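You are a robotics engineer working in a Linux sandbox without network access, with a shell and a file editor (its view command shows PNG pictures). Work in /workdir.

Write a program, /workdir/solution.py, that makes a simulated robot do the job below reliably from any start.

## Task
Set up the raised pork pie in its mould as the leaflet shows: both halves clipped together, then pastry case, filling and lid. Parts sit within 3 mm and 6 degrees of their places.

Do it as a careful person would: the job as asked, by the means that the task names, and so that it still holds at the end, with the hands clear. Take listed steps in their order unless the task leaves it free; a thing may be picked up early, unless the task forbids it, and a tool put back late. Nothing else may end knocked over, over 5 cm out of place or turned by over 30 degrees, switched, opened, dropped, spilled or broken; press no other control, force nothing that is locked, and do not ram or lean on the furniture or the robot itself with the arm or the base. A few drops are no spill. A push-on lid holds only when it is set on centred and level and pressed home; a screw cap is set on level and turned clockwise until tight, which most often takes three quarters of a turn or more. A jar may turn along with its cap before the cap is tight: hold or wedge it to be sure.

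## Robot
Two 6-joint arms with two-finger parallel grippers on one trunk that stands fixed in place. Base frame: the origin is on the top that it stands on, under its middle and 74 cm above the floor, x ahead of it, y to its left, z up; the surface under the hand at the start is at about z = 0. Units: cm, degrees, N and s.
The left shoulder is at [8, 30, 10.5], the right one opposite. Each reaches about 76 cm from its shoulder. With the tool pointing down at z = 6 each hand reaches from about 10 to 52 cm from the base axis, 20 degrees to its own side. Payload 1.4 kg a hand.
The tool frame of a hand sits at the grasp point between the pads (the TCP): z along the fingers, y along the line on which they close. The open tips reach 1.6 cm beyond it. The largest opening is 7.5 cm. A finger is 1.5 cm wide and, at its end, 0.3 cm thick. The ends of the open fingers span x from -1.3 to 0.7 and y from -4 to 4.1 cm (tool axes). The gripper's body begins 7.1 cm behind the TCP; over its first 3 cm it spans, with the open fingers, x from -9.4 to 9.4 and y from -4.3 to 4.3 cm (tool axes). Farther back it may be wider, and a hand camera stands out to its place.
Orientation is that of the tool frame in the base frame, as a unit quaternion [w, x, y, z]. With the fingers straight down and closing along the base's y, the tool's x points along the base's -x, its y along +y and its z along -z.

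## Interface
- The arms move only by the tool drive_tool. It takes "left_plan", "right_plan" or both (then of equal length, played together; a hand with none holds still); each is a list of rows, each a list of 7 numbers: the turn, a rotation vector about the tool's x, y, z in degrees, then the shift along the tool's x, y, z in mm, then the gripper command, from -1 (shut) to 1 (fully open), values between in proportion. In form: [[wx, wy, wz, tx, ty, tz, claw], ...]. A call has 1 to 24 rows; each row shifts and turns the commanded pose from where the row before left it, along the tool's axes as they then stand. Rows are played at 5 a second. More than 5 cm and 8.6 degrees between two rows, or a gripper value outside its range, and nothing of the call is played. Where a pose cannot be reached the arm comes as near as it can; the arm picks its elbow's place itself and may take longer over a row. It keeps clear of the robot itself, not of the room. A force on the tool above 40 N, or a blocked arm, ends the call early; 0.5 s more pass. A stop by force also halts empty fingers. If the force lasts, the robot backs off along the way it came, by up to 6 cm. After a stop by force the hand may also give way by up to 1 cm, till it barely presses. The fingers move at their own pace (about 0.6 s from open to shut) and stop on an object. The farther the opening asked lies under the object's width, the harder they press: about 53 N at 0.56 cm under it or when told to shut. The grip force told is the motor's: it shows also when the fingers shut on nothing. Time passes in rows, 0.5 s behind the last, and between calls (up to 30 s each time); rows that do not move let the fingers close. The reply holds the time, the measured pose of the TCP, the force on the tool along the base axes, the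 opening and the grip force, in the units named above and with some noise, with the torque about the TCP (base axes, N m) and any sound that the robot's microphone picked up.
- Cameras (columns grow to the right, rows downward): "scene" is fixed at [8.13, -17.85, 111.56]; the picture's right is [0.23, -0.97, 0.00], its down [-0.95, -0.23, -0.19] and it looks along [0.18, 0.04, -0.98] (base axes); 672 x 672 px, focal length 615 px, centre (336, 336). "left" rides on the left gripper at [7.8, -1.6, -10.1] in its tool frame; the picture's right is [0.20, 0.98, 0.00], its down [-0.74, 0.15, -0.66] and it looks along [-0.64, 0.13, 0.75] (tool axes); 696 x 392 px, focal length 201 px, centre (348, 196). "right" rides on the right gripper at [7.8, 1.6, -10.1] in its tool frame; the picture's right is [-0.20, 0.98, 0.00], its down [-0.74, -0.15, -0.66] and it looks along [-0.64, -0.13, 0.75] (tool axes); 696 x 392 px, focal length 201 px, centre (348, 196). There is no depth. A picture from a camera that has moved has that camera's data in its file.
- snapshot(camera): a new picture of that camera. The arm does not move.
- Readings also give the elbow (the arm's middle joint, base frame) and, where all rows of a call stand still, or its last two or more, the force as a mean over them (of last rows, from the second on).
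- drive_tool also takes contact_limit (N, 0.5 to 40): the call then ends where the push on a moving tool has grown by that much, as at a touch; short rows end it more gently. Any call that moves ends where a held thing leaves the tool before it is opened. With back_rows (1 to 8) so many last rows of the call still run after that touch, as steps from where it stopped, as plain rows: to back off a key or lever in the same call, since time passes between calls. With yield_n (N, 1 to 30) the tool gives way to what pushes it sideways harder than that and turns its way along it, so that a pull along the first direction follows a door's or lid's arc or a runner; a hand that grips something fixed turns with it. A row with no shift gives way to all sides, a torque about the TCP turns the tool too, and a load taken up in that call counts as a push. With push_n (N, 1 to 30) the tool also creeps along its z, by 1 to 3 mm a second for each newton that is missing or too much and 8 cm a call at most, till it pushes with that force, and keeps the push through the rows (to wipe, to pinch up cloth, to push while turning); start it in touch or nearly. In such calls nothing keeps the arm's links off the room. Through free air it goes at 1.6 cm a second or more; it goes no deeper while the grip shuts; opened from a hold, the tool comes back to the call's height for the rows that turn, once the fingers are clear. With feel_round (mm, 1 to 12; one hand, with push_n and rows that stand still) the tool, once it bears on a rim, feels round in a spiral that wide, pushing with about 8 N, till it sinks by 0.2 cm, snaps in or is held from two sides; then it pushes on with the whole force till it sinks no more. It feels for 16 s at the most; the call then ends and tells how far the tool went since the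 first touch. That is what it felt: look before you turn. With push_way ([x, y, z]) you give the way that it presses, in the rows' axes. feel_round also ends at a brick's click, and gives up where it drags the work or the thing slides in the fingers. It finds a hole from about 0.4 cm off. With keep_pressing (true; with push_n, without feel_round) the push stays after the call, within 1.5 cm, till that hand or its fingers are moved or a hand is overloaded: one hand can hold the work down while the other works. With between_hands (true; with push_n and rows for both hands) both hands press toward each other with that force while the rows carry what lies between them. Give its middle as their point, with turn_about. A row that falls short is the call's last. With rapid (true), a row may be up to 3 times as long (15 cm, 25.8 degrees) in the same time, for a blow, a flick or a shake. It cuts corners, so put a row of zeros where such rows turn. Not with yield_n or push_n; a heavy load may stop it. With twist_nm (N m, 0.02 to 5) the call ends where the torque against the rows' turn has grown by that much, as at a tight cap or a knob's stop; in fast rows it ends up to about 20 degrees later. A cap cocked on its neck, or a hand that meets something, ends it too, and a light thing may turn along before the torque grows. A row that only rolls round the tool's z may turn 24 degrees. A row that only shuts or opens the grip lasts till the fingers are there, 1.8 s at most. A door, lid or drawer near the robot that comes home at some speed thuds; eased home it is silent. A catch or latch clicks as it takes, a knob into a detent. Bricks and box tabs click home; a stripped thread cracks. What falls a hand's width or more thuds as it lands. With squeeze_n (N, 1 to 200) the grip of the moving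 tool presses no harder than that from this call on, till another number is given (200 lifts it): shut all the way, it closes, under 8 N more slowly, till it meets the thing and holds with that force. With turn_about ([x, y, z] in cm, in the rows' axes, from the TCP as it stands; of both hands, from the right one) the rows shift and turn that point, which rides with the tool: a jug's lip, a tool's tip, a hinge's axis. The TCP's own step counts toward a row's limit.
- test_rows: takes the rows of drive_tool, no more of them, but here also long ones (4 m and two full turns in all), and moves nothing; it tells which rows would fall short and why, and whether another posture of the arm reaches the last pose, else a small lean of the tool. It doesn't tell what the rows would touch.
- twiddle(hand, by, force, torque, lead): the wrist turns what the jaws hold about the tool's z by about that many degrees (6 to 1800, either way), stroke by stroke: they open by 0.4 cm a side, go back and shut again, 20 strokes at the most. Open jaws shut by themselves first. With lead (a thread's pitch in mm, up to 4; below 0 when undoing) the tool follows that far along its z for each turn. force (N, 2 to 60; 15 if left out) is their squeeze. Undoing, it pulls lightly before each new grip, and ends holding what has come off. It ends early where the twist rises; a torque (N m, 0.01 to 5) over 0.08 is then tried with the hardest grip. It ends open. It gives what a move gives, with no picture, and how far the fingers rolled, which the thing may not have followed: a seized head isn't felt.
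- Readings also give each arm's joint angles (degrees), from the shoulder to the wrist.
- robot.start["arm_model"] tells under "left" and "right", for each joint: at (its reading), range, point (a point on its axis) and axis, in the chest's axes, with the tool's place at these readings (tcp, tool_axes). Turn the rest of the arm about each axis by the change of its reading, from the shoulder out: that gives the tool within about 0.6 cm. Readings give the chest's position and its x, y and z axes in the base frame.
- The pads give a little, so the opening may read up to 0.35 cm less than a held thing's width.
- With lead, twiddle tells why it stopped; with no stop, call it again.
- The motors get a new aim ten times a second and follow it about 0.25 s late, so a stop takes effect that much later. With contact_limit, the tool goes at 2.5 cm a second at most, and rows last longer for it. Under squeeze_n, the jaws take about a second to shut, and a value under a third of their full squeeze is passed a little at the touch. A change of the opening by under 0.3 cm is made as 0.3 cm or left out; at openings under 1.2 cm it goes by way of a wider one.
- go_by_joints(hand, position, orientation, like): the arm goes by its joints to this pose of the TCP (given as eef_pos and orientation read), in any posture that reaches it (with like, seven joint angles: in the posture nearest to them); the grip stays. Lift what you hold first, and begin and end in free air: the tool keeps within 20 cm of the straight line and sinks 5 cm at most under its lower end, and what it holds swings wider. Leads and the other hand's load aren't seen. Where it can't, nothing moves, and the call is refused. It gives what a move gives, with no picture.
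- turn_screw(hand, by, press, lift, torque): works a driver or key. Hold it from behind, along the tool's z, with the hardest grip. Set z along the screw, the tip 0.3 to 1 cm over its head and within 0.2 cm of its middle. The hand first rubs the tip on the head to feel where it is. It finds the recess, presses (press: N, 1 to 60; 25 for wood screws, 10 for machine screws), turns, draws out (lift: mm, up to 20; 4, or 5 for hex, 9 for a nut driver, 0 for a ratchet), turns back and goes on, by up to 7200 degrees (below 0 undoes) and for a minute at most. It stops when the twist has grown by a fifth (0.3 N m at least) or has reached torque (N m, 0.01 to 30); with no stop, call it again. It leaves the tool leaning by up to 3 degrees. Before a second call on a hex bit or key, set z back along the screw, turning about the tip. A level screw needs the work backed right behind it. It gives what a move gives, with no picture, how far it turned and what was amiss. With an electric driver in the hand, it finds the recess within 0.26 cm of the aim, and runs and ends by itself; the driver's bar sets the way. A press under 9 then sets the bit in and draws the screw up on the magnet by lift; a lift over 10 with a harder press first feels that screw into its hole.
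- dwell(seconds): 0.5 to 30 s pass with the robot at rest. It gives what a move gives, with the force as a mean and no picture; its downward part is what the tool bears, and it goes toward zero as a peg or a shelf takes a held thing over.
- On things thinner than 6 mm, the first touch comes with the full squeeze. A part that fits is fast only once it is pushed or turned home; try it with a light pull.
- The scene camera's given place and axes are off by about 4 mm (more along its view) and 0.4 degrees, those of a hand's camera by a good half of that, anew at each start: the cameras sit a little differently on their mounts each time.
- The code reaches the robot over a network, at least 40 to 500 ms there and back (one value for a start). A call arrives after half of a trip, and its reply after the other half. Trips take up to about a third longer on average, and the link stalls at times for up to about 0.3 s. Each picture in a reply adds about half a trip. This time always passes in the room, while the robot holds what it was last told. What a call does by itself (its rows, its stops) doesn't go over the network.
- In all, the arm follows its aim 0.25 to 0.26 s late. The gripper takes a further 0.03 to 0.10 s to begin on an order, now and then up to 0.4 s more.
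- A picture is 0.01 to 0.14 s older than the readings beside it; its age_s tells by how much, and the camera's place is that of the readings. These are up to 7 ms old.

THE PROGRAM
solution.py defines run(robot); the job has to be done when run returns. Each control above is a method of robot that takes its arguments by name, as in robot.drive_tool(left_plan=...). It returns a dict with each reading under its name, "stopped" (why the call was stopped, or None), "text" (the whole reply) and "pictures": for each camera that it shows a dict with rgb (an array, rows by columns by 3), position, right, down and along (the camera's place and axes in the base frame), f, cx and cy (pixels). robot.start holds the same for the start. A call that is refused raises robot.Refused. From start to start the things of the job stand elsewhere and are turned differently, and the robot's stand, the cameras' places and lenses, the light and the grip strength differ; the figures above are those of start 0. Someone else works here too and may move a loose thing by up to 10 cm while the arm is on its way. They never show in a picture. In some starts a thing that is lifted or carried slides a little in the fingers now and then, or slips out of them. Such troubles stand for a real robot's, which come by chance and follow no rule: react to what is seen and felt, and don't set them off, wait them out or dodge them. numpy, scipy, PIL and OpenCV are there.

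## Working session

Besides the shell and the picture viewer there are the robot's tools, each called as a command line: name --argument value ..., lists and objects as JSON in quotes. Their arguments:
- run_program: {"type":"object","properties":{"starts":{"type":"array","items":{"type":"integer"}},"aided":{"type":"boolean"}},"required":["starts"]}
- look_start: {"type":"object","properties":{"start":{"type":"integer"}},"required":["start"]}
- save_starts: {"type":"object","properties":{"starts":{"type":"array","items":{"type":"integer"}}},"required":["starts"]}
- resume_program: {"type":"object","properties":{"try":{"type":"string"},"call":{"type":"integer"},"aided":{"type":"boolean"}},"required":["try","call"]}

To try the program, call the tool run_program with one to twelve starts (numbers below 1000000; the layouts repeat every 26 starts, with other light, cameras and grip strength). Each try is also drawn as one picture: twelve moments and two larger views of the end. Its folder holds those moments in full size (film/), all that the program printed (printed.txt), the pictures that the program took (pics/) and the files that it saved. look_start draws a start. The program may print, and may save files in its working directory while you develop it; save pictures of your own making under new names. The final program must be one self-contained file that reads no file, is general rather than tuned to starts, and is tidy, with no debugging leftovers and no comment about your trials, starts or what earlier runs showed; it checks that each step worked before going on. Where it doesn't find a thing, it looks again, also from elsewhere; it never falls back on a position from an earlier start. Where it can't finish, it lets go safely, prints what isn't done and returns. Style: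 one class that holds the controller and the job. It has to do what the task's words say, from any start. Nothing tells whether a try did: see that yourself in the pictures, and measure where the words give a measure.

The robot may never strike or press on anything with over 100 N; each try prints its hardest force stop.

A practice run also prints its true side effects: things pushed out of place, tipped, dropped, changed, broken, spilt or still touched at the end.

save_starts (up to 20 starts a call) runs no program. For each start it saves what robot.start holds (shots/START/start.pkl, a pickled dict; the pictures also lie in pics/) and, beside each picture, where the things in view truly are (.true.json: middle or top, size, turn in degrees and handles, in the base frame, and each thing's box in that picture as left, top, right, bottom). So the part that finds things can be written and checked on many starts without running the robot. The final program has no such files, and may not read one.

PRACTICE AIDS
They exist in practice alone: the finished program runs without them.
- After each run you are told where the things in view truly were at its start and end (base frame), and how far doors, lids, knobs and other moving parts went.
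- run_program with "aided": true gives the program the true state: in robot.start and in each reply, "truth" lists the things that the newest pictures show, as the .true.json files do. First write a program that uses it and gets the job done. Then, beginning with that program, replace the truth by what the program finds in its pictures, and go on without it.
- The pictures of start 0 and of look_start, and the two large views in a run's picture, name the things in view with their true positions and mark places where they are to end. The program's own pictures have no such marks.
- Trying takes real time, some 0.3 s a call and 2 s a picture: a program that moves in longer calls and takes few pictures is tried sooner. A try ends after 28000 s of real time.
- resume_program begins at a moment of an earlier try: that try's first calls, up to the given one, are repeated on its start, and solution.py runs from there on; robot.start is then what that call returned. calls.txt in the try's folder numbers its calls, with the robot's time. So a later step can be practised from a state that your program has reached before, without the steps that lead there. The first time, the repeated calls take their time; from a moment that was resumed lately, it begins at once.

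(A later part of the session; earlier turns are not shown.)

```bash
cd /workdir && sed -n 330,520p src/d_see.py
```

```text
            self.check_hold(hand, view)
            view.riders.append((hand.mesh, inv(hand.mount) @ hand.hold))
        moved = np.abs(hand.read - hand.sightings[-1][0]).max() if hand.sightings else math.inf
        unsure = 0.25 + 0.75 * ramp(moved, 3, 40)
        view.camera = body(BOARD, view.pose, unsure * np.array([1, 1, 1, 3.5, 3.5, 3.5]),
                           hand.pose @ shift(z=-13))
        support = self.register(view, unsure).support
        if unsure > 0.5 and self.base.pose is not None and norm((hand.pose - self.base.pose)[:2, 3]) < 11:
            self.pin_down(view)
        for parts, doubt, searches in stages:
            if parts:
                self.follow(view, parts, doubt, searches)
        self.locate(hand, view.pose @ inv(hand.mount))
        if support > SURE:
            error = (hand.pose - tool_at(hand.arm, hand.read))[:3, 3]
            hand.sightings.append((hand.read, hand.offset, error))
        return view

    @staticmethod
    def locate(hand, pose):
        """Notes where the tool truly is."""
        hand.pose, hand.offset = pose, joints_for(hand.arm, pose) - hand.read

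    def watch_mould(self, hand, anew=False):
        """Looks from a hand at the base, and at the halves and the case if they are on it."""
        self.look(hand, ([self.base], WIDE, [NEAR, FAR]) if anew else ([self.base], FLAT, [NEAR]),
                  ([self.base] + self.placed(HALF) + self.placed(CASE), SNUG, [EXACT]))

    @staticmethod
    def on_its_own(part):
        """The stage of a look that follows one loose part."""
        return [part], FLAT if is_flat(part.pose) else CLOSE, [NEAR, FAR]

    def calibrate_mount(self, hand, view):
        """Finds where the camera sits on the hand from the outlines of the open fingers."""
        view.pose = hand.mount
        fingers = [body(FINGERS[side], shift(y=side * hand.width / 2), FIXED)
                   for side in (1, -1)]
        view.blockers = [(HAND_COVER, shift(z=1.9))]
        fit(view, fingers, (4, 3, 2, 1.5, 1, 1),
            body(BOARD, hand.given_mount, (0.2, 0.15, 0.4, 0.1, 0.1, 0.1), view.pose, view.pose))
        if min(finger.support for finger in fingers) > (0.4 if hand.mounts else 0.3):
            hand.mounts.append(view.pose[:3, 3])
            hand.mount = hand.given_mount.copy()
            hand.mount[:3, 3] = np.median(hand.mounts, axis=0)
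        view.pose = hand.pose @ hand.mount

    def check_hold(self, hand, view):
        """Measures how the part sits in the fingers, where it may have twisted or slid down."""
        sort, pads = hand.part.kind, hand.pose @ shift(x=-0.5, z=0.8)
        view.blockers = [(part.kind.mesh, part.pose) for part in self.standing()]
        if sort.squeeze < 10:
            hand.mesh = squashed(sort.mesh, hand.grasp[1, :3], (hand.width + 0.08) / hand.grip.width)

        def attempt(origin, drop=0.0, swing=0.0, roll=0.0, twist=(0, 0, 0)):
            slide = frame(-drop * self.way_out(hand.pose)) @ pads @ spin(y=swing) @ inv(pads)
            slide = turned_about(slide, pads[:3, 3], roll * self.way_out(hand.pose))
            held = body(hand.mesh, slide @ origin.guess, sort.play, pads,
                        start=pads @ spin(*twist) @ inv(pads) @ slide @ origin.pose)
            fit(view, [held], (2.5, 1.5, 1, 1))
            held.slip = origin.slip + abs(drop) + abs(swing) / 4 + abs(roll) / 8
            strain = rotvec(inv(pads) @ held.pose @ inv(held.guess) @ pads) / sort.play[3:]
            telling = 0.15 + ramp(np.abs(held.rates[:, 2]), 1, 6)
            held.merit = (telling @ (held.agreement - 0.2) * (0.93 if held.slip else 1)
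                          - 0.8 * held.slip - 0.3 * strain @ strain)
            return held

        def best(origin, changes):
            return max([origin] + [attempt(origin, **change) for change in changes],
                       key=lambda held: held.merit)

        drops = [dict(drop=drop) for drop in (-0.3, 0.25, -0.6, 0.5, 0.75, 1, 1.25, 1.5, 1.8)]
        twists = [dict(twist=sign * turn) for turn in np.diag(sort.play[3:]) for sign in (1.3, -1.3)]
        if sort in (CASE, FILLING):
            twists += [dict(roll=-5.5), dict(roll=5.5)]
        held = attempt(Record(guess=hand.pose @ hand.grasp, pose=hand.pose @ hand.hold, slip=0))
        held = best(held, twists if hand.sunk else twists + drops)
        if (hand.bumped or held.slip) and not hand.sunk and sort is not FILLING:
            held = best(held, [dict(swing=swing, drop=drop) for swing in (-12, -8, -4, 4, 8, 12)
                               for drop in (0, -0.3)])
        held = best(held, twists if hand.sunk else twists + drops[:2])
        hand.support = held.support
        if held.support > 0.2:
            hand.hold, hand.grasp = inv(hand.pose) @ held.pose, inv(hand.pose) @ held.guess

    def is_near_place(self, part, limits):
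        return (part is not self.base and part.pose is not None and self.base.pose is not None
                and np.less(self.misfit(part), limits).all())

    def is_at_mould(self, part):
        return self.is_near_place(part, (6, 45) if part.kind in FOODS else (3, 25))

    def is_down(self, part):
        """Whether a part has gone into its place, even if it is a little off."""
        return self.is_near_place(part, (0.7, 10))

    def seated_fit(self, view, part):
        """The best fit of a part that is in its place, where it is half hidden, or perched above."""
        sort, place = part.kind, self.place_near(part.kind, part.pose)

        def best(starts, doubt, reach):
            fits = [rated_fit(view, sort, start, doubt, reach) for start in starts]
            return max(fits, key=lambda found: found.support * found.tinted * min(found.shown, 0.35))

        starts = [place @ shift(x, y) for x, y in ((0, 0), (0.3, 0), (-0.3, 0), (0, 0.3), (0, -0.3))]
        down = best([levelled(part.pose, place[2, 3]), *starts], FLAT, 0.2)
        if sort not in FOODS and down.support < 0.5 and down.shown > 0.25:
            outward = (0, 0.5, 0) if sort is HALF else (0.5, 0, 0)
            starts = [place @ frame(aside + outward, (0, 0, yaw)) for aside in square_grid(1, 0.5)
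                      for yaw in (-12, -6, 0, 6, 12)]
            astray = best(starts, FLAT, 0.2)
            down = astray if astray.support > 1.28 * down.support and astray.shown > 0.35 else down
        perched = best([part.pose] + [shift(z=up) @ down.pose for up in (0.7, 1.5, 2.5)], LOOSE, 0.4)
        found = perched if perched.support > max(1.3 * down.support, 0.42) else down
        found.rating = (found.support + sort.allowance) * found.tinted ** 2
        return found

    def askew_fit(self, view, part):
        """The best fit of a part that has fallen onto the mould and is caught on its rim."""
        sort, place = part.kind, self.place_near(part.kind, part.pose)
        middle = apply(place, sort.mesh.middle)
        starts = [frame(aside + up * UP) @ turned_about(place, middle, turn)
                  for aside in square_grid(1.5, 1.5) for up in np.arange(1, sort.mouth + 1.1, 1.4)
                  for turn in square_grid(18, 18)]
        for doubt, reach, count in ((ASKEW, 0.9, 16), (ASKEW, 0.7, 5), (LOOSE, 0.4, 1)):
            fits = sorted((rated_fit(view, sort, start, doubt, reach) for start in starts),
                          key=lambda found: -found.rating)
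            starts = [found.pose for found in fits[:count]]
        return fits[0]

    def facing_fit(self, view, part, pose):
        """The best fit of a clip, whose outline is much the same however it is turned."""
        known = self.first_guess(part) if part.left_at is None else part.left_at

        def merit(found):
            gap, angle = apart(known, found.pose)
            return found.support + clip_looks(view, found.pose) + 0.15 * (gap < 1 and angle < 15)

        if tilt(pose) < 45:
            turn = heading(known) - heading(pose)
            poses = [pose @ spin(z=turn + yaw) for yaw in range(0, 360, 20)]
        else:
            poses = [pose @ end @ spin(z=roll) for end in (np.eye(4), shift(z=5.6) @ spin(y=180))
                     for roll in range(0, 360, 90)]
            poses = [shift(z=apply(pose, CLIP.mesh.corners)[:, 2].min()
                           - apply(other, CLIP.mesh.corners)[:, 2].min()) @ other for other in poses]
        return max((rated_fit(view, CLIP, other, TURNING, 0.3) for other in poses), key=merit)

    def inspect(self, hand, part):
        """Finds a part in a close picture, also if it has been moved or has fallen."""
        sort = part.kind
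        at_mould = self.is_at_mould(part) and (part.put_in or sort is not HALF)
        view = self.look(hand, ([self.base] if at_mould else [], FLAT, [NEAR, FAR]))
        self.focus(view, [part])
        found = first = (self.seated_fit(view, part) if at_mould
                         else self.resting_fit(view, sort, [part.pose]))
        searches = [(0.5, lambda: self.search(view, part, part.pose[:3, 3], 3)),
                    (0.4, lambda: rated_fit(view, sort, part.pose, LOOSE, 0.6)),
                    (0.5, lambda: at_mould and sort in FOODS and self.askew_fit(view, part)),
                    (0.4, lambda: self.search(view, part, part.pose[:3, 3], 12))]
        for enough, search in searches:
            other = found.rating < enough and search()
            if other and other.rating > 1.15 * found.rating:
                found = other
        if found.rating < SURE:
            self.give_up_on(part, 'is not where it was')
        part.pose = found.pose
        if found is not first or not at_mould:
            if sort is CLIP:
                part.pose = self.facing_fit(view, part, part.pose).pose
            self.follow(view, *self.on_its_own(part))
            self.locate(hand, view.pose @ inv(hand.mount))
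        return view

    def give_up_on(self, part, reason):
        """Drops what was taken for a part, so that the next search looks elsewhere first."""
        self.mirages.append((part.kind, apply(part.pose, part.kind.centre)))
        part.pose = None
        raise Setback(f'the {part.kind.name} {reason}')
```

```bash
cd /workdir && cat src/e_move.py
```

```text
    # ------------------------------------------------------------ moving

    @staticmethod
    def rows_through(hand, aims):
        poses, claw = [tool_at(hand.arm, aim) for aim in [hand.aim, *aims]], hand.opening / 3.75 - 1
        steps = [inv(before) @ after for before, after in zip(poses, poses[1:])]
        return [[*rotvec(step).tolist(), *(10 * step[:3, 3]).tolist(), claw] for step in steps]

    def play(self, hand, aims, **options):
        """Drives a hand through joint aims, a row for each."""
        aims = np.clip(aims, JOINT_LOW + 1, JOINT_HIGH - 1)
        rows = self.rows_through(hand, aims)
        for first in range(0, len(rows), 24):
            try:
                reply = self.robot.drive_tool(**{hand.side + '_plan': rows[first:first + 24]},
                                              **options)
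            except self.robot.Refused as refusal:
                raise Setback(f'a move was refused: {refusal}') from None
            hand.aim = aims[min(first + 24, len(aims)) - 1]
            for each in self.hands:
                self.take_readings(each, reply)
            stop = reply['stopped'] or ''
            if stop or 'short by' in reply['text']:
                hand.aim = hand.read - hand.sag
            if hand.part and ('left the tool' in stop or hand.width < 0.5 * hand.grip.width):
                lost = self.leave_hand(hand)
                lost.pose = None
                raise Setback(f'the {lost.kind.name} has slipped out')
            if 'left the tool' in stop:
                self.play(hand, aims[norm(aims - hand.aim).argmin():], **options)
                return
            if stop:
                raise Setback(f'a move was stopped: {stop}')

    @staticmethod
    def leave_hand(hand):
        """Notes that the held part has left the fingers here, and gives it."""
        part, hand.part = hand.part, None
        part.pose = part.left_at = hand.pose @ hand.hold
        part.fell = None
        return part

    def arrive(self, hand, aims, target, way, free):
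        """Plays aims that bring joints to a target; in free air, notes how far off they stop."""
        steps, last = [], hand.aim
        for aim in aims + [aims[-1], aims[-1], aims[-1] - 0.5 * way * FRICTION]:
            distance, angle = apart(tool_at(hand.arm, last), tool_at(hand.arm, aim))
            steps += list(np.linspace(last, aim, 2 + int(max(distance / 4.4, angle / 7.6)))[1:])
            last = aim
        self.play(hand, steps)
        if free:
            telling = (np.abs(way) > 0.95) & (aims[-1] > JOINT_LOW + 1) & (aims[-1] < JOINT_HIGH - 1)
            sag = hand.sag + 0.7 * telling * (hand.read - target)
            hand.sag = np.clip(sag, hand.usual_sag - 0.7, hand.usual_sag + 0.7)

    def glide(self, hand, *goals, pace=2.5, free=True, offset=None):
        """Moves the tool through poses at about `pace` cm a row, leading each joint's friction.

        On the way, the offset of the hand's readings goes over into the one that is given.
        """
        targets, leads, start, descent = [], [], hand.pose, (hand.pose - goals[-1])[2, 3]
        for goal in goals:
            turn = joints_for(hand.arm, goal) - joints_for(hand.arm, start)
            distance, angle = apart(start, goal)
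            shares = eased(max(distance, max(angle, *np.abs(turn)) / 1.9), pace,
                           1.15 if pace < 1.5 else 1.6)
            way = np.tanh(turn / 0.4)
            targets += [joints_for(hand.arm, pose)
                        for pose in poses_between(hand.arm, start, goal, shares)]
            leads += [way * FRICTION] * len(shares)
            start = goal
        offset = hand.offset if offset is None else offset
        targets = targets - np.linspace(hand.offset, offset, len(targets))
        self.arrive(hand, list(targets - hand.sag + leads), targets[-1], way, free)
        self.locate(hand, tool_at(hand.arm, hand.read + offset))
        if descent > 0.5 and (hand.pose - goals[-1])[2, 3] > 1.6:
            hand.sag = hand.usual_sag
            raise Setback('something is in the way')

    @staticmethod
    def key_points(hand, pose):
        """Where it matters with the tool at this pose: the held part's foot, or the fingertips."""
        if not hand.part:
            return apply(pose, [(1.5, 0, 1), (-2.5, 0, 1), (0, 2, 1), (0, -2, 1), (0, 0, -5)])
        long, wide, _ = hand.part.kind.mesh.size / 2
        points = [(long, 0, 0), (-long, 0, 0), (0, wide, 0), (0, -wide, 0), (0, 0, 6)]
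        return apply(pose @ hand.hold, hand.part.kind.mesh.middle * (1, 1, 0) + points)

    def misses(self, hand, pose, goal, tolerance):
        """Errors of the key points, in tolerances; these are given as (level, height)."""
        errors = self.key_points(hand, goal) - self.key_points(hand, pose)
        return errors * np.outer((1, 1, 1, 1, 0.3), 1 / np.array(tolerance)[[0, 0, 1]])

    def joint_effects(self, hand, pose, tolerance=(1, 1)):
        """What a degree of each joint does to the key points, in tolerances."""
        joints = joints_for(hand.arm, pose)
        return 10 * np.stack([self.misses(hand, pose, tool_at(hand.arm, joints + 0.1 * one), tolerance)
                              for one in np.eye(6)], axis=-1)

    def best_turn(self, hand, goal, tolerance, choices):
        """The turn of the first choice of joints that comes close to the goal, else of the last."""
        misses = self.misses(hand, hand.pose, goal, tolerance).ravel()
        effects = self.joint_effects(hand, hand.pose, tolerance).reshape(-1, 6)
        for joints in map(list, choices):
            turn = np.zeros(6)
            turn[joints] = np.linalg.lstsq(effects[:, joints], misses, rcond=None)[0]
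            if norm((misses - effects @ turn).reshape(-1, 3)).max() < 0.6:
                break
        return turn

    def nudge(self, hand, turn, away=UP, free=True, run_up=RUN_UP):
        """Turns some joints a little. Each comes in from the side that lies `away` from harm.

        With no such side, they turn straight from where they are.
        """
        clearing = -turn if away is None else away @ self.joint_effects(hand, hand.pose)[:4].mean(0)
        way = np.where(clearing > 0.03, -1, 1) * (np.abs(turn) > 0.08)
        back = np.minimum(turn * way, 0) - RUN_UP - FRICTION
        start = np.where((way != 0) & (turn * way < run_up), hand.read + way * back - hand.sag,
                         hand.aim)
        end = start + way * (np.maximum(way * (hand.read + turn - hand.sag - start), 0) + FRICTION)
        aims = [*np.linspace(hand.aim, start, 3)[1:],
                *np.linspace(start, end, 3 + int(np.abs(end - start).max() / 0.6))]
        self.arrive(hand, aims, hand.read + turn, way, free)

    def settle(self, hand, goal, tolerance, away=UP):
        """Brings the tool to a near pose by the readings, with as few joints as will do."""
        choices = sorted((joints for size in range(1, 7)
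                          for joints in itertools.combinations(range(6), size)),
                         key=lambda joints: sum((3, 2, 2.5, 1, 1, 0.5)[i] for i in joints))
        for _ in range(3):
            if norm(self.misses(hand, hand.pose, goal, tolerance)).max() < 1:
                return
            self.nudge(hand, self.best_turn(hand, goal, tolerance, choices), away)

    def short_of(self, hand, goal, step, joints):
        """The pose from which these joints alone shift the key points by `step` to the goal."""
        turn = np.zeros(6)
        effects = self.joint_effects(hand, goal)[:4].mean(0)
        turn[joints] = np.linalg.lstsq(effects[:, joints], step, rcond=0.1)[0]
        return tool_at(hand.arm, joints_for(hand.arm, goal) - turn)

    def dip(self, hand, depth, run_up=RUN_UP):
        """Lowers the tool by the shoulder alone, which keeps it from straying sideways."""
        turn = self.best_turn(hand, shift(z=-depth) @ hand.pose, (1, 0.02), [SHOULDER])
        self.nudge(hand, turn, free=depth < 0, run_up=run_up)

    def feel_down(self, hand, goal, presses):
        """Dips past a goal, farther each time while the load stays high; gives how high that is."""
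        for press in presses:
            self.dip(hand, self.height_over(hand, goal) + press)
            if self.height_over(hand, goal) < 0.2:
                break
        return self.height_over(hand, goal)

    def set_fingers(self, hand, opening, rows=2, **options):
        hand.opening = min(opening, 7.5)
        self.play(hand, [hand.aim] * rows, **options)

    # ------------------------------------------------------------ keeping clear

    def obstacles(self, hand, leave_out=()):
        """Points on everything that this hand has to keep clear of."""
        clouds = [apply(part.pose, part.kind.points) for part in self.standing(leave_out)]
        clouds += [apply(self.board, BOARD_POINTS), POLE_POINTS]
        other = self.other(hand)
        *links, tool = links_at(other.arm, other.read + other.offset)
        clouds += [apply(link, LINK_POINTS) for link in links[:2]] + [other.arm.foot + FOOT_POINTS]
        clouds.append(apply(tool @ shift(x=-1, z=-26), LINK_POINTS * (1.8, 1, 1)))
        return np.vstack(clouds)

    def clearance(self, hand, tool, opening, obstacles):
        """The least gap between the hand and the obstacles, the top and the leaflet behind."""
        low, high = hand_boxes(opening)
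        corners = apply(tool, np.vstack([np.where(pick, low, high)
                                         for pick in itertools.product((0, 1), repeat=3)]))
        along, behind, height = apply(inv(self.board), corners).T
        to_leaflet = (17.2 + 0.36 * height - behind)[np.abs(along) < 28].min(initial=3)
        elbow = links_at(hand.arm, joints_for(hand.arm, tool))[1][:3, 3]
        return min(box_gap(low, high, apply(inv(tool), obstacles)), to_leaflet,
                   (height - self.ground(corners)).min(), norm(elbow[:2]) - 9)

    def spares_itself(self, hand, tool, margin):
        """Whether the hand stays off its own arm and foot. Near cases are put to the robot."""
        arm, away = hand.arm, unit((tool[:3, 3] - hand.arm.foot) * (1, 1, 0))
        tool = frame(-margin * away) @ tool
        if not -1.4 < self_gap(arm, tool) < 2.2:
            return self_gap(arm, tool) > 0
        outside = within_reach(arm, frame(12 * away + 3 * UP) @ tool)
        way = poses_between(arm, hand.pose, outside, (0.33, 0.66, 1))
        aims = [joints_for(arm, pose) - hand.offset - hand.sag
                for pose in [*way, self.backed_off(tool, 2.5), tool]]
        rows = self.rows_through(hand, np.clip(aims, JOINT_LOW + 1, JOINT_HIGH - 1))
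        try:
            return 'short' not in self.robot.test_rows(**{hand.side + '_plan': rows})['text']
        except self.robot.Refused:
            return False

    def load_clearance(self, mesh, pose, obstacles):
        """The least gap between a carried part and the obstacles or the top."""
        corners = apply(pose, mesh.corners)
        low, high = mesh.corners.min(0, keepdims=True), mesh.corners.max(0, keepdims=True)
        return min(box_gap(low, high, apply(inv(pose), obstacles)),
                   (corners[:, 2] - self.ground(corners)).min())

    def travel(self, hand, goal):
        """Goes to a pose over the lowest way that is clear."""
        obstacles, arm, opening = self.obstacles(hand), hand.arm, max(hand.width, hand.opening)

        def raised(pose, height, radius=None):
            pose = shift(z=max(0, height - pose[2, 3])) @ pose
            if radius:
                pose[:2, 3] = arm.foot[:2] + radius * unit((pose[:3, 3] - arm.foot)[:2])
            return clear_of_itself(arm, pose)

        def room_along(way):
            least = math.inf
            for start, end in zip(way, way[1:]):
                shares = np.linspace(0, 1, 3 + int(np.dot(apart(start, end), (0.5, 0.12))))
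                for pose in poses_between(arm, start, end, shares):
                    least = min(least, 1.3 + 0.2 * slack(arm, pose), 0.05 + self_gap(arm, pose) / 2,
                                self.clearance(hand, pose, opening, obstacles))
                    if hand.part:
                        least = min(least, self.load_clearance(hand.mesh, pose @ hand.hold, obstacles))
                    if least < 0.3:
                        return least
            return least

        lowest, best, most = min(hand.pose[2, 3], goal[2, 3]) if hand.part else 12.5, None, 0.3
        for height, radius in itertools.product(np.arange(min(lowest, 25), 26, 1.5), (None, 27)):
            way = [raised(hand.pose, height), raised(goal, height)]
            if radius:
                way[1:1] = raised(hand.pose, height, radius), raised(goal, height, radius)
            room = room_along(way)
            if room > most:
                best, most = [hand.pose, *way, goal], room
            if room > 1.2:
                break
        if best is None:
            raise Setback('there is no clear way')
        stops = [end for start, end in zip(best, best[1:]) if sum(apart(start, end)) > 0.1]
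        if stops:
            self.sweep(hand, stops)

    def sweep(self, hand, stops):
        self.glide(hand, *stops, pace=2 if hand.part else 3.5,
                   offset=self.expected_offset(hand, stops[-1]))
        hand.usual_sag = hand.sag

    @staticmethod
    def expected_offset(hand, goal):
        """How the readings will be off at a far pose, by how they were off in like postures."""
        if not hand.sightings:
            return hand.offset
        read = joints_for(hand.arm, goal) - hand.offset
        reads, offsets, errors = map(np.array, zip(*hand.sightings))
        weights = (8 + norm((reads - read) * (1, 1, 1, 0.5, 0.5, 0.3))) ** -4
        pose = tool_at(hand.arm, read + np.average(offsets, 0, weights))
        shifted = tool_at(hand.arm, read)[:3, 3] + np.average(errors, 0, weights)
        pose[:3, 3] = (pose[:3, 3] + shifted) / 2
        return joints_for(hand.arm, pose) - read

    @staticmethod
    def beside_foot(hand, bearing):
        """A pose high over the top, swung outward from straight ahead by the bearing."""
        turn = (0, 0, bearing * np.sign(hand.arm.foot[1]))
        return frame(hand.arm.foot, turn) @ shift(x=27, z=6) @ POINTING_DOWN

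    def choose_berth(self, hand, view):
        """Finds where a parked arm hides least of the top from the scene camera."""
        spots = apply(self.board, [(x, y, 2) for x in range(-36, 37, 3) for y in range(-21, 22, 3)])

        def merit(bearing):
            covers = self.arm_covers(hand, joints_for(hand.arm, self.beside_foot(hand, bearing)))
            return in_sight(view, spots, covers).sum() - 0.01 * bearing

        hand.berth = self.beside_foot(hand, max((100, 115, 130), key=merit))

    def park(self, hand):
        if apart(hand.pose, hand.berth)[0] > 5:
            self.travel(hand, hand.berth)
```

```bash
cd /workdir && cat src/f_plan.py
```

```text
    # ------------------------------------------------------------ planning

    def placed(self, sort):
        return [part for part in self.parts if part.kind is sort and part.placed]

    def middle_of(self, poses):
        """The mean place and heading of things that lie in line with the base, at its foot."""
        poses = [inv(self.base.pose) @ pose for pose in poses]
        turn = np.mean([(heading(pose) + 90) % 180 - 90 for pose in poses])
        return self.base.pose @ frame(np.mean(poses, axis=0)[:3, 3] * (1, 1, 0), (0, 0, turn))

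    def seats(self, part):
        """The poses at which a part goes in, given how the parts before it stand."""
        sort = part.kind
        guides = self.placed(HALF) if sort in (CLIP, CASE) else [self.base] + (
            self.placed(HALF) * 2 if sort is HALF else self.placed(CASE))
        middle = self.middle_of([guide.pose for guide in guides or [self.base]])
        seats = [middle @ spin(z=turn) @ PLACES[sort.name] for turn in (0, 180)]
        rivals = [other for other in self.standing([part])
                  if other.kind is sort and self.is_at_mould(other)]
        return [seat for seat in seats if all(apart(seat, other.pose)[1] > 90 for other in rivals)]

    def place_near(self, sort, pose):
        """The leaflet's place for a thing that is near it."""
        return min((self.base.pose @ spin(z=turn) @ PLACES[sort.name] for turn in (0, 180)),
                   key=lambda place: apart(place, pose)[1])

    def misfit(self, part):
        """How far a part's middle is from its place, and how far it is turned."""
        middle = frame(part.kind.mesh.middle)
        return apart(self.place_near(part.kind, part.pose) @ middle, part.pose @ middle)

    @staticmethod
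    def strain(hand, poses, margin):
        """A cost for working near the joints' limits; infinite within the margin of one."""
        least = math.inf
        for pose in poses:
            least = min(least, slack(hand.arm, pose))
            if least < margin:
                return math.inf
        return 25 / (least + 1)

    def seat_strain(self, hand, sort, hold, seat, margin=5):
        heights = (sort.mouth + 0.8, sort.drop)
        return self.strain(hand, (shift(z=up) @ seat @ inv(hold) for up in heights), margin)

    @staticmethod
    def way_out(tool):
        """The steepest way up along the faces of the fingers."""
        return unit(UP - tool[2, 1] * tool[:3, 1])

    def backed_off(self, tool, distance):
        return frame(distance * self.way_out(tool)) @ tool

    @staticmethod
    def drawn_back(tool):
        """A tool that lies on its side, drawn level off what it has held."""
        return frame(-4 * unit(tool[:3, 2] * (1, 1, 0))) @ tool

    def takes(self, pose, grips, margin=5, rolls=(0, -7, 7, -14, 14)):
        """The reachable ways to take hold of a part at this pose, the best first."""
        takes = []
        for hand, grip in itertools.product(self.hands, grips):
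            for roll in rolls:
                on_part = grip.pose @ frame((0, 0, 1), (roll, 0, 0)) @ shift(z=-1)
                tool = pose @ on_part
                if tool[2, 2] > -0.4:
                    break
                cost = self.strain(hand, (tool, self.backed_off(tool, 2.5)), margin)
                if cost < math.inf:
                    tries = sum(grip is one for one in self.tried_grips)
                    cost += grip.cost + (roll / 3) ** 2 + tries ** 2
                    takes.append(Record(hand=hand, grip=grip, on_part=on_part, cost=cost,
                                        seat=None, truing=False))
                    break
        return sorted(takes, key=lambda take: take.cost)

    def has_room(self, hand, tool, opening, obstacles, gap=0.3):
        return all(self.clearance(hand, self.backed_off(tool, up), opening, obstacles) > gap
                   for up in (0, 2.5)) and self.spares_itself(hand, tool, 2 * gap)

    def ways_to_seat(self, part, pose, margin=5, **choice):
        """The takes from which the part can go straight to a seat, the best first."""
        sort, seats, ways = part.kind, self.seats(part), []
        for take in self.takes(pose, sort.grips, margin, **choice):
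            for seat in seats:
                hold = inv(take.grip.pose)
                cost = take.cost + self.seat_strain(take.hand, sort, hold, seat, margin)
                if cost < math.inf:
                    ways.append(Record(**{**vars(take), 'cost': cost, 'seat': seat}))
        return sorted(ways, key=lambda way: way.cost)

    def free_spots(self, part, obstacles):
        """Places on the board where the part can stand for a while, the roomiest first."""
        spots = apply(self.board, [(x, y, BOARD_TOP) for x in range(-24, 25, 3)
                                   for y in range(-12, 13, 3)])
        upright = obstacles[(obstacles[:, 2] > BOARD_TOP + 0.2) & (obstacles[:, 2] < 12), :2]
        room = np.array([norm(upright - spot[:2]).min() for spot in spots])
        return [spots[i] for i in np.argsort(-room) if room[i] > part.kind.mesh.size[1] / 2 + 1.5]

    def stopovers(self, part, hand, grip, hold):
        """Poses to stand a held part at, each with the pose to let it go at."""
        sort, obstacles = part.kind, self.obstacles(hand, [part])
        upright = obstacles[obstacles[:, 2] > BOARD_TOP + 0.2]
        low, high = sort.mesh.corners.min(0, keepdims=True), sort.mesh.corners.max(0, keepdims=True)
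        by_its_ends = grip.rest is None and abs(hold[1, 2]) > 0.8
        lean = -math.copysign(sort.topple, hold[2, 1]) if by_its_ends else 0
        extra, gap = (0.7, 0.1) if by_its_ends else (2, 0.4 if grip.rest is None else 0.1)
        stance = (np.eye(4) if grip.rest is None else grip.rest) @ frame(-sort.mesh.middle)
        stance[2, 3] -= apply(stance, sort.mesh.corners)[:, 2].min()
        for spot, yaw in itertools.product(self.free_spots(part, obstacles), range(0, 360, 20)):
            rest = frame(spot, (0, 0, yaw)) @ stance
            release = rest @ spin(x=lean)
            release[2, 3] += spot[2] + 0.2 * by_its_ends - apply(release, sort.mesh.corners)[:, 2].min()
            tool = release @ inv(hold)
            leaving = shift(z=2) @ (self.drawn_back(tool) if by_its_ends else tool)
            if (self.strain(hand, (tool, shift(z=2) @ tool), 7) < math.inf
                    and slack(hand.arm, leaving) > 2
                    and self.on_level_ground(sort, rest, 0.8 if sort is HALF else 1.8)
                    and box_gap(low, high, apply(inv(rest), upright)) > 1.5
                    and self.has_room(hand, tool, grip.width + extra, obstacles, gap)):
                yield rest, release

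    def on_level_ground(self, sort, pose, margin):
        spokes = sort.mesh.corners - sort.mesh.middle
        points = sort.mesh.corners + margin * unit(spokes * (1, 1, 0))
        return np.ptp(self.ground(apply(pose, points))) == 0

    def is_roomy(self, take, pose, obstacles, gap=0.3):
        return self.has_room(take.hand, pose @ take.on_part, take.grip.opening,
                             obstacles[take.hand.side], gap)

    def straight_way(self, part, pose, obstacles, **choice):
        """The best take from which a part at this pose can go straight to a seat, or None."""
        sort = part.kind
        for way in self.ways_to_seat(part, pose, **choice):
            tool = shift(z=sort.drop) @ way.seat @ way.grip.pose
            gap = self.clearance(way.hand, tool, way.grip.width + 0.8, obstacles[way.hand.side])
            if (gap > 0.05 and self.is_roomy(way, pose, obstacles)
                    and self.spares_itself(way.hand, tool, 0.5)):
                return way
        return None

    def good_stopover(self, part, hand, grip, hold):
        """A pose to let the held part go at, from which it can be taken to its seat; or None."""
        obstacles = {each.side: self.obstacles(each, [part]) for each in self.hands}
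        for rest, release in self.stopovers(part, hand, grip, hold):
            if (self.straight_way(part, rest, obstacles, margin=8, rolls=(0,)) if grip.rest is None
                    else any(self.is_roomy(take, rest, obstacles, 0.1)
                             for take in self.takes(rest, part.kind.lying_grips, 12, (0,)))):
                return release
        return None

    def tell_ends_apart(self, part):
        """Takes a lying part to have fallen away from where it stood, or else off the board."""
        centre = apply(part.pose, part.kind.centre)
        if part.fell is None and part.left_at is not None:
            part.fell = unit(centre - apply(part.left_at, part.kind.mesh.middle * (1, 1, 0)))
        elif part.fell is None:
            place = apply(inv(self.board), centre)[:2]
            axis = np.argmax(np.abs(place) - (28, 14))
            part.fell = self.board[:3, axis] * np.sign(place[axis])
        poses = [part.pose @ twin @ flip for twin in part.kind.twins for flip in part.kind.flips]
        part.pose = max(poses, key=lambda pose: pose[:3, 2] @ part.fell + 2 * pose[2, 1])
        part.fell = part.pose[:3, 2]

    def stands_plainly(self, part):
        """Whether it is sure how a part stands. The filling's outline tells little of its tilt."""
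        return part.kind is not FILLING or (is_flat(part.pose)
                                            and self.on_level_ground(FILLING, part.pose, 0.8))

    def can_be_trued(self, part):
        """Whether fingers can push a part home. A half that is perched or offset is lifted anew."""
        if not self.is_down(part):
            return False
        along, _, up = (inv(self.place_near(part.kind, part.pose)) @ part.pose)[:3, 3]
        return part.kind is not HALF or bool(self.placed(CLIP)) or (abs(along) < 0.3 and up < 0.2)

    def truing_take(self, part, obstacles):
        """The take at a part's place whose fingers best push it there as they shut; or None."""
        place = self.place_near(part.kind, part.pose)
        error = apply(part.pose - place, part.kind.centre)

        def cost(take):
            askew = norm(np.cross(error, (place @ take.on_part)[:3, 1]))
            return take.cost + 30 * askew + 0.15 * apart(take.hand.pose, place)[0]

        for take in sorted(self.takes(place, part.kind.grips, rolls=(0,)), key=cost):
            if self.is_roomy(take, place, obstacles, 0.1):
                take.truing = True
                return take
        return None

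    def choose_take(self, part):
        """How to take a part: for its seat if that can be, else for a stopover; or None."""
        sort = part.kind
        obstacles = {hand.side: self.obstacles(hand, [part]) for hand in self.hands}
        if self.can_be_trued(part):
            return self.truing_take(part, obstacles)
        if tilt(part.pose) > 55:
            self.tell_ends_apart(part)
            grips = sort.lying_grips + sort.turning_grips
        else:
            way = self.stands_plainly(part) and self.straight_way(part, part.pose, obstacles)
            if way:
                return way
            grips = sort.grips + sort.spare_grips
        for margin, gap in ((5, 0.2), (2, 0.05)):
            for take in self.takes(part.pose, grips, margin):
                if self.is_roomy(take, part.pose, obstacles, gap) and self.good_stopover(
                        part, take.hand, take.grip, inv(take.grip.pose)) is not None:
                    return take
        return None

    def lookout(self, part, take):
        """The hand to look at a part with, and its pose: over the take, if there is one."""
        if take:
            hand, pose = take.hand, self.backed_off(part.pose @ take.on_part, 6)
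        else:
            centre = apply(part.pose, part.kind.centre)
            hand = min(self.hands, key=lambda hand: norm(centre - hand.arm.foot))
            x, y, _ = centre - hand.arm.foot
            pose = (frame(hand.arm.foot, (0, 0, math.degrees(math.atan2(y, x))))
                    @ shift(x=np.clip(math.hypot(x, y), 20, 52), z=2) @ POINTING_DOWN)
        return hand, clear_of_itself(hand.arm, pose)
```

```bash
cd /workdir && cat src/g_job.py
```

```text
    # ------------------------------------------------------------ handling

    def approach(self, part):
        """Brings a hand over a part, and gives the take; or finds the part in place after all."""
        take = self.choose_take(part)
        for looks in range(4):
            (hand, hover), before = self.lookout(part, take), part.pose
            self.park(self.other(hand))
            hand.opening = 7.5
            self.travel(hand, hover)
            self.inspect(hand, part)
            if self.is_seated(part):
                return None
            if looks < 2 or np.dot(apart(before, part.pose), (1, 0.1)) > 1:
                take = self.choose_take(part)
            if not take and self.is_down(part):
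                part.placed = True
                return None
            if not take:
                self.give_up_on(part, 'cannot be reached')
            gap, angle = apart(hover, self.lookout(part, take)[1])
            if take.hand is hand and gap < 3.5 and angle < 35:
                hand.opening = take.grip.opening
                self.tried_grips.append(take.grip)
                return take
        raise Setback(f'the {part.kind.name} keeps moving')

    def pick(self, part, take):
        """Takes a part and lifts it."""
        hand = take.hand
        for height in (3, 0):
            goal = within_reach(hand.arm, self.backed_off(part.pose @ take.on_part, height), 0)
            self.glide(hand, goal, pace=1.2)
            before = part.pose
            self.look(hand, self.on_its_own(part))
            if part.support < SURE or apart(before, part.pose)[0] > 1:
                raise Setback(f'the {part.kind.name} is not where it was')
        self.settle(hand, part.pose @ take.on_part, (0.2, 0.2))
        self.look(hand, self.on_its_own(part))
        if apart(hand.pose, part.pose @ take.on_part)[0] > 0.9:
            raise Setback('the hand cannot be lined up')
        self.close_on(hand, part, take.grip)
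        self.glide(hand, within_reach(hand.arm, self.backed_off(hand.pose, 3), 0), pace=0.8)
        self.look(hand)

    def close_on(self, hand, part, grip):
        """Shuts the fingers, which centre the part between them, and checks their width."""
        sort = part.kind
        off = inv(hand.pose) @ part.pose @ grip.pose
        self.set_fingers(hand, 0, rows=8, squeeze_n=sort.squeeze)
        if not 0.68 * grip.width < hand.width < grip.width + 0.45:
            raise Setback(f'the fingers missed the {sort.name}')
        hand.part, hand.grip, hand.mesh, hand.support = part, grip, sort.mesh, 0
        hand.sunk = hand.bumped = part.put_in = False
        hand.hold = hand.grasp = (frame(off[:3, 3] * (1, 0, 1), rotvec(off) * (0, 1, 0))
                                  @ inv(grip.pose))

    def let_go(self, hand, extra=1.2):
        """Opens the fingers a little round the part; higher up, if a rim is in their way."""
        self.leave_hand(hand)
        opening = min(max(hand.width, hand.grip.width) + extra, 7.5)
        self.set_fingers(hand, opening, rows=3)
        for _ in range(3):
            if hand.width < opening - 0.35:
                self.set_fingers(hand, hand.width - 0.4, rows=3)
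                self.dip(hand, -0.6)
                self.set_fingers(hand, opening, rows=3)

    def line_up(self, hand, goal, tolerance, away=UP, moves=6):
        """Steers the tool to the pose that `goal` gives, looking after each move."""
        for _ in range(moves):
            if norm(self.misses(hand, hand.pose, goal(), tolerance)).max() < 1:
                return
            if norm(self.misses(hand, hand.pose, goal(), (0.5, 0.5))).max() > 1:
                self.glide(hand, goal(), pace=0.8)
            else:
                self.settle(hand, goal(), tolerance, away)
            self.watch_mould(hand)
        if norm(self.misses(hand, hand.pose, goal(), tolerance)).max() > 4:
            raise Setback('the hand cannot be lined up')

    def height_over(self, hand, goal):
        """How far the held part's foot is above where it would be with the tool at the goal."""
        return (self.key_points(hand, hand.pose) - self.key_points(hand, goal))[:4, 2].mean()

    def put_aside(self, hand):
        """Stands the held part on the board, to be taken in another way, or else puts it back."""
        part = hand.part
        release = self.good_stopover(part, hand, hand.grip, hand.hold)
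        if release is None:
            release = part.pose
        self.travel(hand, within_reach(hand.arm, shift(z=2.5) @ release @ inv(hand.hold)))
        self.look(hand)
        self.glide(hand, within_reach(hand.arm, shift(z=0.7) @ release @ inv(hand.hold), 0), pace=0.6)
        self.look(hand)
        points = apply(hand.pose @ hand.hold, part.kind.points)
        by_its_ends = abs(hand.pose[2, 1]) > 0.6
        gap = 0.15 if by_its_ends else 0.3 if part.kind is FILLING else -0.05
        self.dip(hand, (points[:, 2] - self.ground(points)).min() - gap)
        if by_its_ends:
            self.let_go(hand, 0.7)
            self.glide(hand, within_reach(hand.arm, self.drawn_back(hand.pose), 0), pace=0.4)
        else:
            self.let_go(hand)
        part.pose = self.at_rest(part.kind, levelled(part.pose, 0) if tilt(part.pose) < 45 else part.pose)
        self.glide(hand, within_reach(hand.arm, shift(z=3.5) @ hand.pose), pace=1)

    def slide_in(self, hand, tool):
        """Feels for the plate beside a half's place, then swings the half in by the wrist."""
        outward = (tool() @ hand.hold)[:3, 1]
        for gap in (0.8, 1.4):
            self.line_up(hand, lambda: self.short_of(hand, tool(z=0.6), -gap * outward, WRIST),
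                         (0.25, 0.15), outward + UP)
            floor = self.feel_down(hand, tool(), (0.25, 0.45))
            self.dip(hand, -0.2)
            if floor < 0.3:  # any higher, it has met the boss
                break
            self.watch_mould(hand)
        for press in (0.05, 0.15, 0.25):
            goal = tool(y=-press - 0.1 * len(self.placed(HALF)), z=floor + 0.2)
            self.nudge(hand, self.best_turn(hand, goal, (0.1, 0.5), [WRIST]), outward, free=False)
            self.watch_mould(hand)
            flanges = apply(inv(tool() @ hand.hold) @ hand.pose @ hand.hold, [(6, 0, 0), (-6, 0, 0)])
            if flanges[:, 1].max() < 0.13 and abs(flanges[:, 0].mean()) < 0.2:
                break
        self.dip(hand, max(0.15, self.height_over(hand, tool(z=floor)) + 0.1), run_up=0)

    def lower_in(self, hand, tool):
        """Finds the mouth of the held part's place with a short dip, then takes it down."""
        sort = hand.part.kind
        out, probe = 0.25 * (sort is CLIP), sort.mouth - 0.6
        for x, y in ((0, 0), (0, 0), (0, 0.1), (0, -0.1), (0.12, 0), (-0.12, 0)):
            self.line_up(hand, lambda: self.short_of(hand, tool(out + x, y, sort.mouth), -0.6 * UP,
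                                                     SHOULDER), (sort.leeway, 0.2))
            self.feel_down(hand, tool(z=probe), (0, 0.3))
            hand.bumped = True
            self.watch_mould(hand)
            if self.height_over(hand, tool(z=probe)) < 0.3:
                break
            self.dip(hand, -0.7)
            self.watch_mould(hand)
        else:
            raise Setback(f'the {sort.name} does not go in')
        hand.sunk, drop = True, self.drop_of(hand)
        for height in np.linspace(probe, drop, 1 + max(1, round((probe - drop) / 1.8)))[1:]:
            self.glide(hand, tool(out, 0, height), pace=0.4, free=False)
            self.watch_mould(hand)
            if self.height_over(hand, tool(z=height)) > 0.5:
                raise Setback(f'the {sort.name} sticks on its way down')

    @staticmethod
    def drop_of(hand):
        """How high over its place the held part is trimmed: the fingers stay out of any rim."""
        sort = hand.part.kind
        if sort not in (CASE, FILLING):
            return sort.drop
        return sort.mouth + 0.4 - apply(inv(hand.hold), FINGERTIPS)[:, 2].min()

    def held_place(self, hand, x=0.0, z=0.0):
        """The tool's pose with the held part so far from the leaflet's place for it."""
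        place = self.place_near(hand.part.kind, hand.pose @ hand.hold)
        return place @ shift(x, 0, z) @ inv(hand.hold)

    def trim(self, hand):
        """Steers a part that is all but down by the wrist alone, which shoves nothing far.

        A clip is pushed a little too far inward, so that the flanges stop it.
        """
        for _ in range(5):
            goal = self.held_place(hand, -0.08 * (hand.part.kind is CLIP), self.drop_of(hand))
            if self.height_over(hand, goal) < -0.2:
                self.dip(hand, self.height_over(hand, goal))
            elif norm(self.misses(hand, hand.pose, goal, (0.11, 9))).max() > 1:
                turn = self.best_turn(hand, goal, (0.1, 1), [WRIST])
                self.nudge(hand, turn, away=None, free=False, run_up=0)
            else:
                return
            self.watch_mould(hand)

    def seat(self, hand, planned):
        """Carries the held part to its place."""
        part, sort = hand.part, hand.part.kind

        def tool(x=0.0, y=0.0, z=0.0):
            seat = min(self.seats(part), key=lambda seat: apart(seat, planned)[1])
            return seat @ shift(x, y, z) @ inv(hand.hold)

        def above():
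            pose = tool(y=1.1, z=6.4) if sort is HALF else tool(z=sort.mouth + 1.5)
            return within_reach(hand.arm, pose)

        self.travel(hand, above())
        self.watch_mould(hand, anew=True)
        if self.base.support < SURE:
            self.survey()
            self.travel(hand, above())
            self.watch_mould(hand, anew=True)
        self.line_up(hand, above, (0.4, 0.5) if sort is HALF else (1, 1))
        if sort is HALF:
            self.slide_in(hand, tool)
        else:
            self.lower_in(hand, tool)

    def true_up(self, part, take):
        """Shuts the fingers just where a part belongs, which pushes it there from close by."""
        hand = take.hand

        def goal():
            return self.place_near(part.kind, part.pose) @ take.on_part

        for height in (3, 0):
            self.glide(hand, within_reach(hand.arm, self.backed_off(goal(), height), 0), pace=1)
            self.watch_mould(hand)
        self.line_up(hand, goal, (0.1, 0.25))
        self.close_on(hand, part, take.grip)
        hand.sunk = True
        self.watch_mould(hand)

    def centre_filling(self, hand, part, view):
        """Pinches the case along the way that it or the filling is off; gives the last picture."""
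        for _ in range(3):
            x, y = max(((inv(self.base.pose) @ one.pose)[:2, 3] for one in [part, *self.placed(CASE)]),
                       key=norm)
            if math.hypot(x, y) < 0.18 or not self.is_down(part):
                break
            turn = np.clip((90 - math.degrees(math.atan2(x, y))) % 180 - 90, -33, 33)
            self.pinch_rim(hand, (turn, -turn))
            view = self.draw_off(hand, part)
        return view

    def pinch_rim(self, hand, turns):
        """Shuts the fingers on the case's rim, askew by the first of the turns that is in reach.

        This centres the case between them, and its soft wall centres the filling.
        """
        def goal(turn, height=1.9):
            place = self.place_near(FILLING, hand.pose @ inv(hand.grip.pose))
            return place @ frame(height * UP, turn * UP) @ hand.grip.pose

        obstacles = self.obstacles(hand, self.placed(CASE))
        turn = next((turn for turn in turns if slack(hand.arm, goal(turn)) > 4
                     and self.has_room(hand, goal(turn), 7.5, obstacles, 0.1)), 0)
        self.set_fingers(hand, 7.5, rows=3)
        for height, tolerance in ((3.2, (0.18, 0.5)), (1.9, (0.13, 0.13))):
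            self.glide(hand, goal(turn, height), pace=0.8)
            self.watch_mould(hand)
            self.line_up(hand, lambda: goal(turn, height), tolerance, moves=4)
        for _ in range(2):
            self.set_fingers(hand, 0, rows=8, squeeze_n=4)
            on_the_halves = hand.width > 6.3 + abs(turn) / 50
            self.set_fingers(hand, 7.5, rows=3)
            if not on_the_halves:
                return
            self.dip(hand, -0.25)

    def draw_off(self, hand, part):
        """Lifts the empty hand off a part, and looks at it."""
        self.glide(hand, within_reach(hand.arm, self.backed_off(hand.pose, 4), 0), pace=1)
        return self.inspect(hand, part)

    def leave_in_place(self, hand):
        """Lets go of a part that is in its place, and checks it and the parts before it."""
        part, sort = hand.part, hand.part.kind
        if sort is not HALF:
            self.trim(hand)
        if sort in (CLIP, LID):
            self.dip(hand, max(0.1, self.height_over(hand, self.held_place(hand)) + 0.05), run_up=0)
        self.let_go(hand)
        if sort is LID:  # its soft chimney may have sat nearer to one finger; both now centre it
            for opening in (hand.grip.width + 0.05, hand.opening):
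                self.set_fingers(hand, opening, rows=5)
        part.pose, part.put_in = levelled(part.pose, self.place_near(sort, part.pose)[2, 3]), True
        view = self.draw_off(hand, part)
        if sort is FILLING:
            view = self.centre_filling(hand, part, view)
        for other in self.placed(HALF) + self.placed(CLIP):
            self.check_unmoved(view, other)
        if not self.is_seated(part):
            print('The {} is {:.1f} cm and {:.0f} degrees off its place.'.format(
                sort.name, *self.misfit(part)))
            part.doubts += 1

    def check_unmoved(self, view, part):
        """Has a placed part looked at again if it seems to have been pushed away."""
        self.focus(view, [part])
        found = self.seated_fit(view, part)
        if found.support > 0.35 and found.shown > 0.3:
            part.pose = found.pose
            if not self.is_near_place(part, (0.35 + 0.1 * part.doubts, 6)):
                part.placed, part.doubts = False, part.doubts + 1

    def is_seated(self, part):
        """Counts a part as placed if it is near enough; each correction makes it more lenient."""
        leniency = 1 + 0.25 * max(0, part.doubts - 1)
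        if self.is_near_place(part, leniency * np.array(part.kind.tolerance)):
            part.placed, self.tried_grips = True, []
        return part.placed

    # ------------------------------------------------------------ the steps

    def get_bearings(self):
        """Finds the board roughly, to move the arms clear of it, and then again in full view."""
        view = self.scene_view(anew=True)
        for hand in self.hands:
            self.choose_berth(hand, view)
            self.park(hand)
        self.scene_view(anew=True)

    def survey(self):
        for hand in self.hands:
            self.park(hand)
        self.take_stock(self.scene_view())

    def hunches(self, part):
        """Where to look first for a part that is missing after it left the hand."""
        if part.left_at is None:
            return []
        poses = self.seats(part) if part.put_in or part.kind in FOODS else []
        fallen = self.at_rest(part.kind, levelled(part.left_at, 0))
        poses.insert(len(poses) * (norm((fallen - self.base.pose)[:2, 3]) < 6), fallen)
        return [pose for pose in poses if not self.is_mirage(part.kind, pose)]

    def hunt(self, part):
        """Looks for a missing part with the arms elsewhere: from above, and from the hands.

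        A hand is rolled a quarter turn, so that its wide picture takes in the arm's own foot.
        """
        for hand, bearing in itertools.product(self.hands, (50, 0, -50)):
            self.park(self.other(hand))
            self.travel(hand, self.beside_foot(hand, bearing) @ spin(z=90))
            self.take_stock(self.scene_view())
            if part.pose is None:
                found = self.search(self.look(hand), part, hand.pose[:3, 3], 25)
                part.pose = found.pose if found and found.rating >= 0.4 else None
            if part.pose is not None:
                return
        self.mirages.clear()
        if part is not self.base and part.put_in:
            print(f'The {part.kind.name} was let go in its place, and shows nowhere else.')
            part.pose, part.placed, part.doubts = self.seats(part)[0], True, 2
        raise Setback(f'the {part.kind.name} is not in sight')

    def to_do(self):
        return [part for part in self.parts if not part.placed]

    def next_part(self):
        """The first part that is not in place, or its twin while that one gives trouble."""
        twins = [part for part in self.to_do() if part.kind is self.to_do()[0].kind]
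        return min(twins, key=lambda part: part.tries // 4)

    def empty_hands(self):
        for hand in self.hands:
            if hand.part:
                self.put_aside(hand)

    def step(self):
        """Takes the next part to its place, or to where it can be taken there from."""
        self.empty_hands()
        self.survey()
        if not self.to_do():
            return
        part = self.next_part()
        if self.base.pose is None:
            self.hunt(self.base)
        if part.pose is None:
            part.pose = next(iter(self.hunches(part)), None)
        if part.pose is None:
            self.hunt(part)
        take = self.approach(part)
        if take and take.truing:
            self.true_up(part, take)
            self.leave_in_place(take.hand)
        elif take:
            self.pick(part, take)
            if take.seat is not None:
                self.fit_in(take)

    def fit_in(self, take):
        """Seats the held part. A mishap may shift halves that are not yet held by the case."""
        try:
            self.seat(take.hand, take.seat)
        except Setback:
            if not self.placed(CASE) and norm((take.hand.pose - self.base.pose)[:2, 3]) < 10:
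                for half in self.placed(HALF):
                    half.placed = False
            raise
        self.leave_in_place(take.hand)

    def back_off(self):
        """Lifts the hands clear after a setback."""
        for hand in self.hands:
            if not hand.part and hand.opening == 0:
                self.set_fingers(hand, hand.width + 1.2)
            if hand.pose[2, 3] < 14:
                way = UP if abs(hand.pose[2, 1]) > 0.6 else self.way_out(hand.pose)
                lifted = frame((6 if hand.part else 4) * way) @ hand.pose
                self.glide(hand, within_reach(hand.arm, lifted, 0), pace=0.8)
            hand.sunk = False

    def set_down(self):
        """Lowers what is still held straight down, as far as there is room, and lets it go."""
        for hand in self.hands:
            if hand.part:
                obstacles, goal = self.obstacles(hand), hand.pose
                while min(self.load_clearance(hand.mesh, goal @ hand.hold, obstacles),
                          self.clearance(hand, goal, hand.width + 1.2, obstacles)) > 0.4:
                    goal = shift(z=-0.2) @ goal
                self.glide(hand, within_reach(hand.arm, goal, 0), pace=0.8)
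                self.let_go(hand)
        self.back_off()

    def attempt(self, action):
        """Does something; after a setback, backs off and gives False."""
        try:
            action()
            return True
        except Setback as setback:
            print(f'Setback: {setback}.')
            if action != self.back_off:
                self.attempt(self.back_off)
            return False

    def insist(self, action):
        return any(self.attempt(action) for _ in range(3))

    def run(self):
        self.insist(self.get_bearings)
        while self.board is not None and self.to_do() and self.next_part().tries < 20:
            self.next_part().tries += 1
            self.attempt(self.step)
            if not self.to_do():
                self.insist(self.survey)
        if self.board is not None and self.to_do():
            if not self.insist(self.empty_hands):
                self.insist(self.set_down)
            self.insist(self.survey)
        left = ', '.join(part.kind.name for part in self.to_do())
        print(f'Not in place: {left}.' if left else 'The pie is set up.')


def run(robot):
    PieMaker(robot).run()
```

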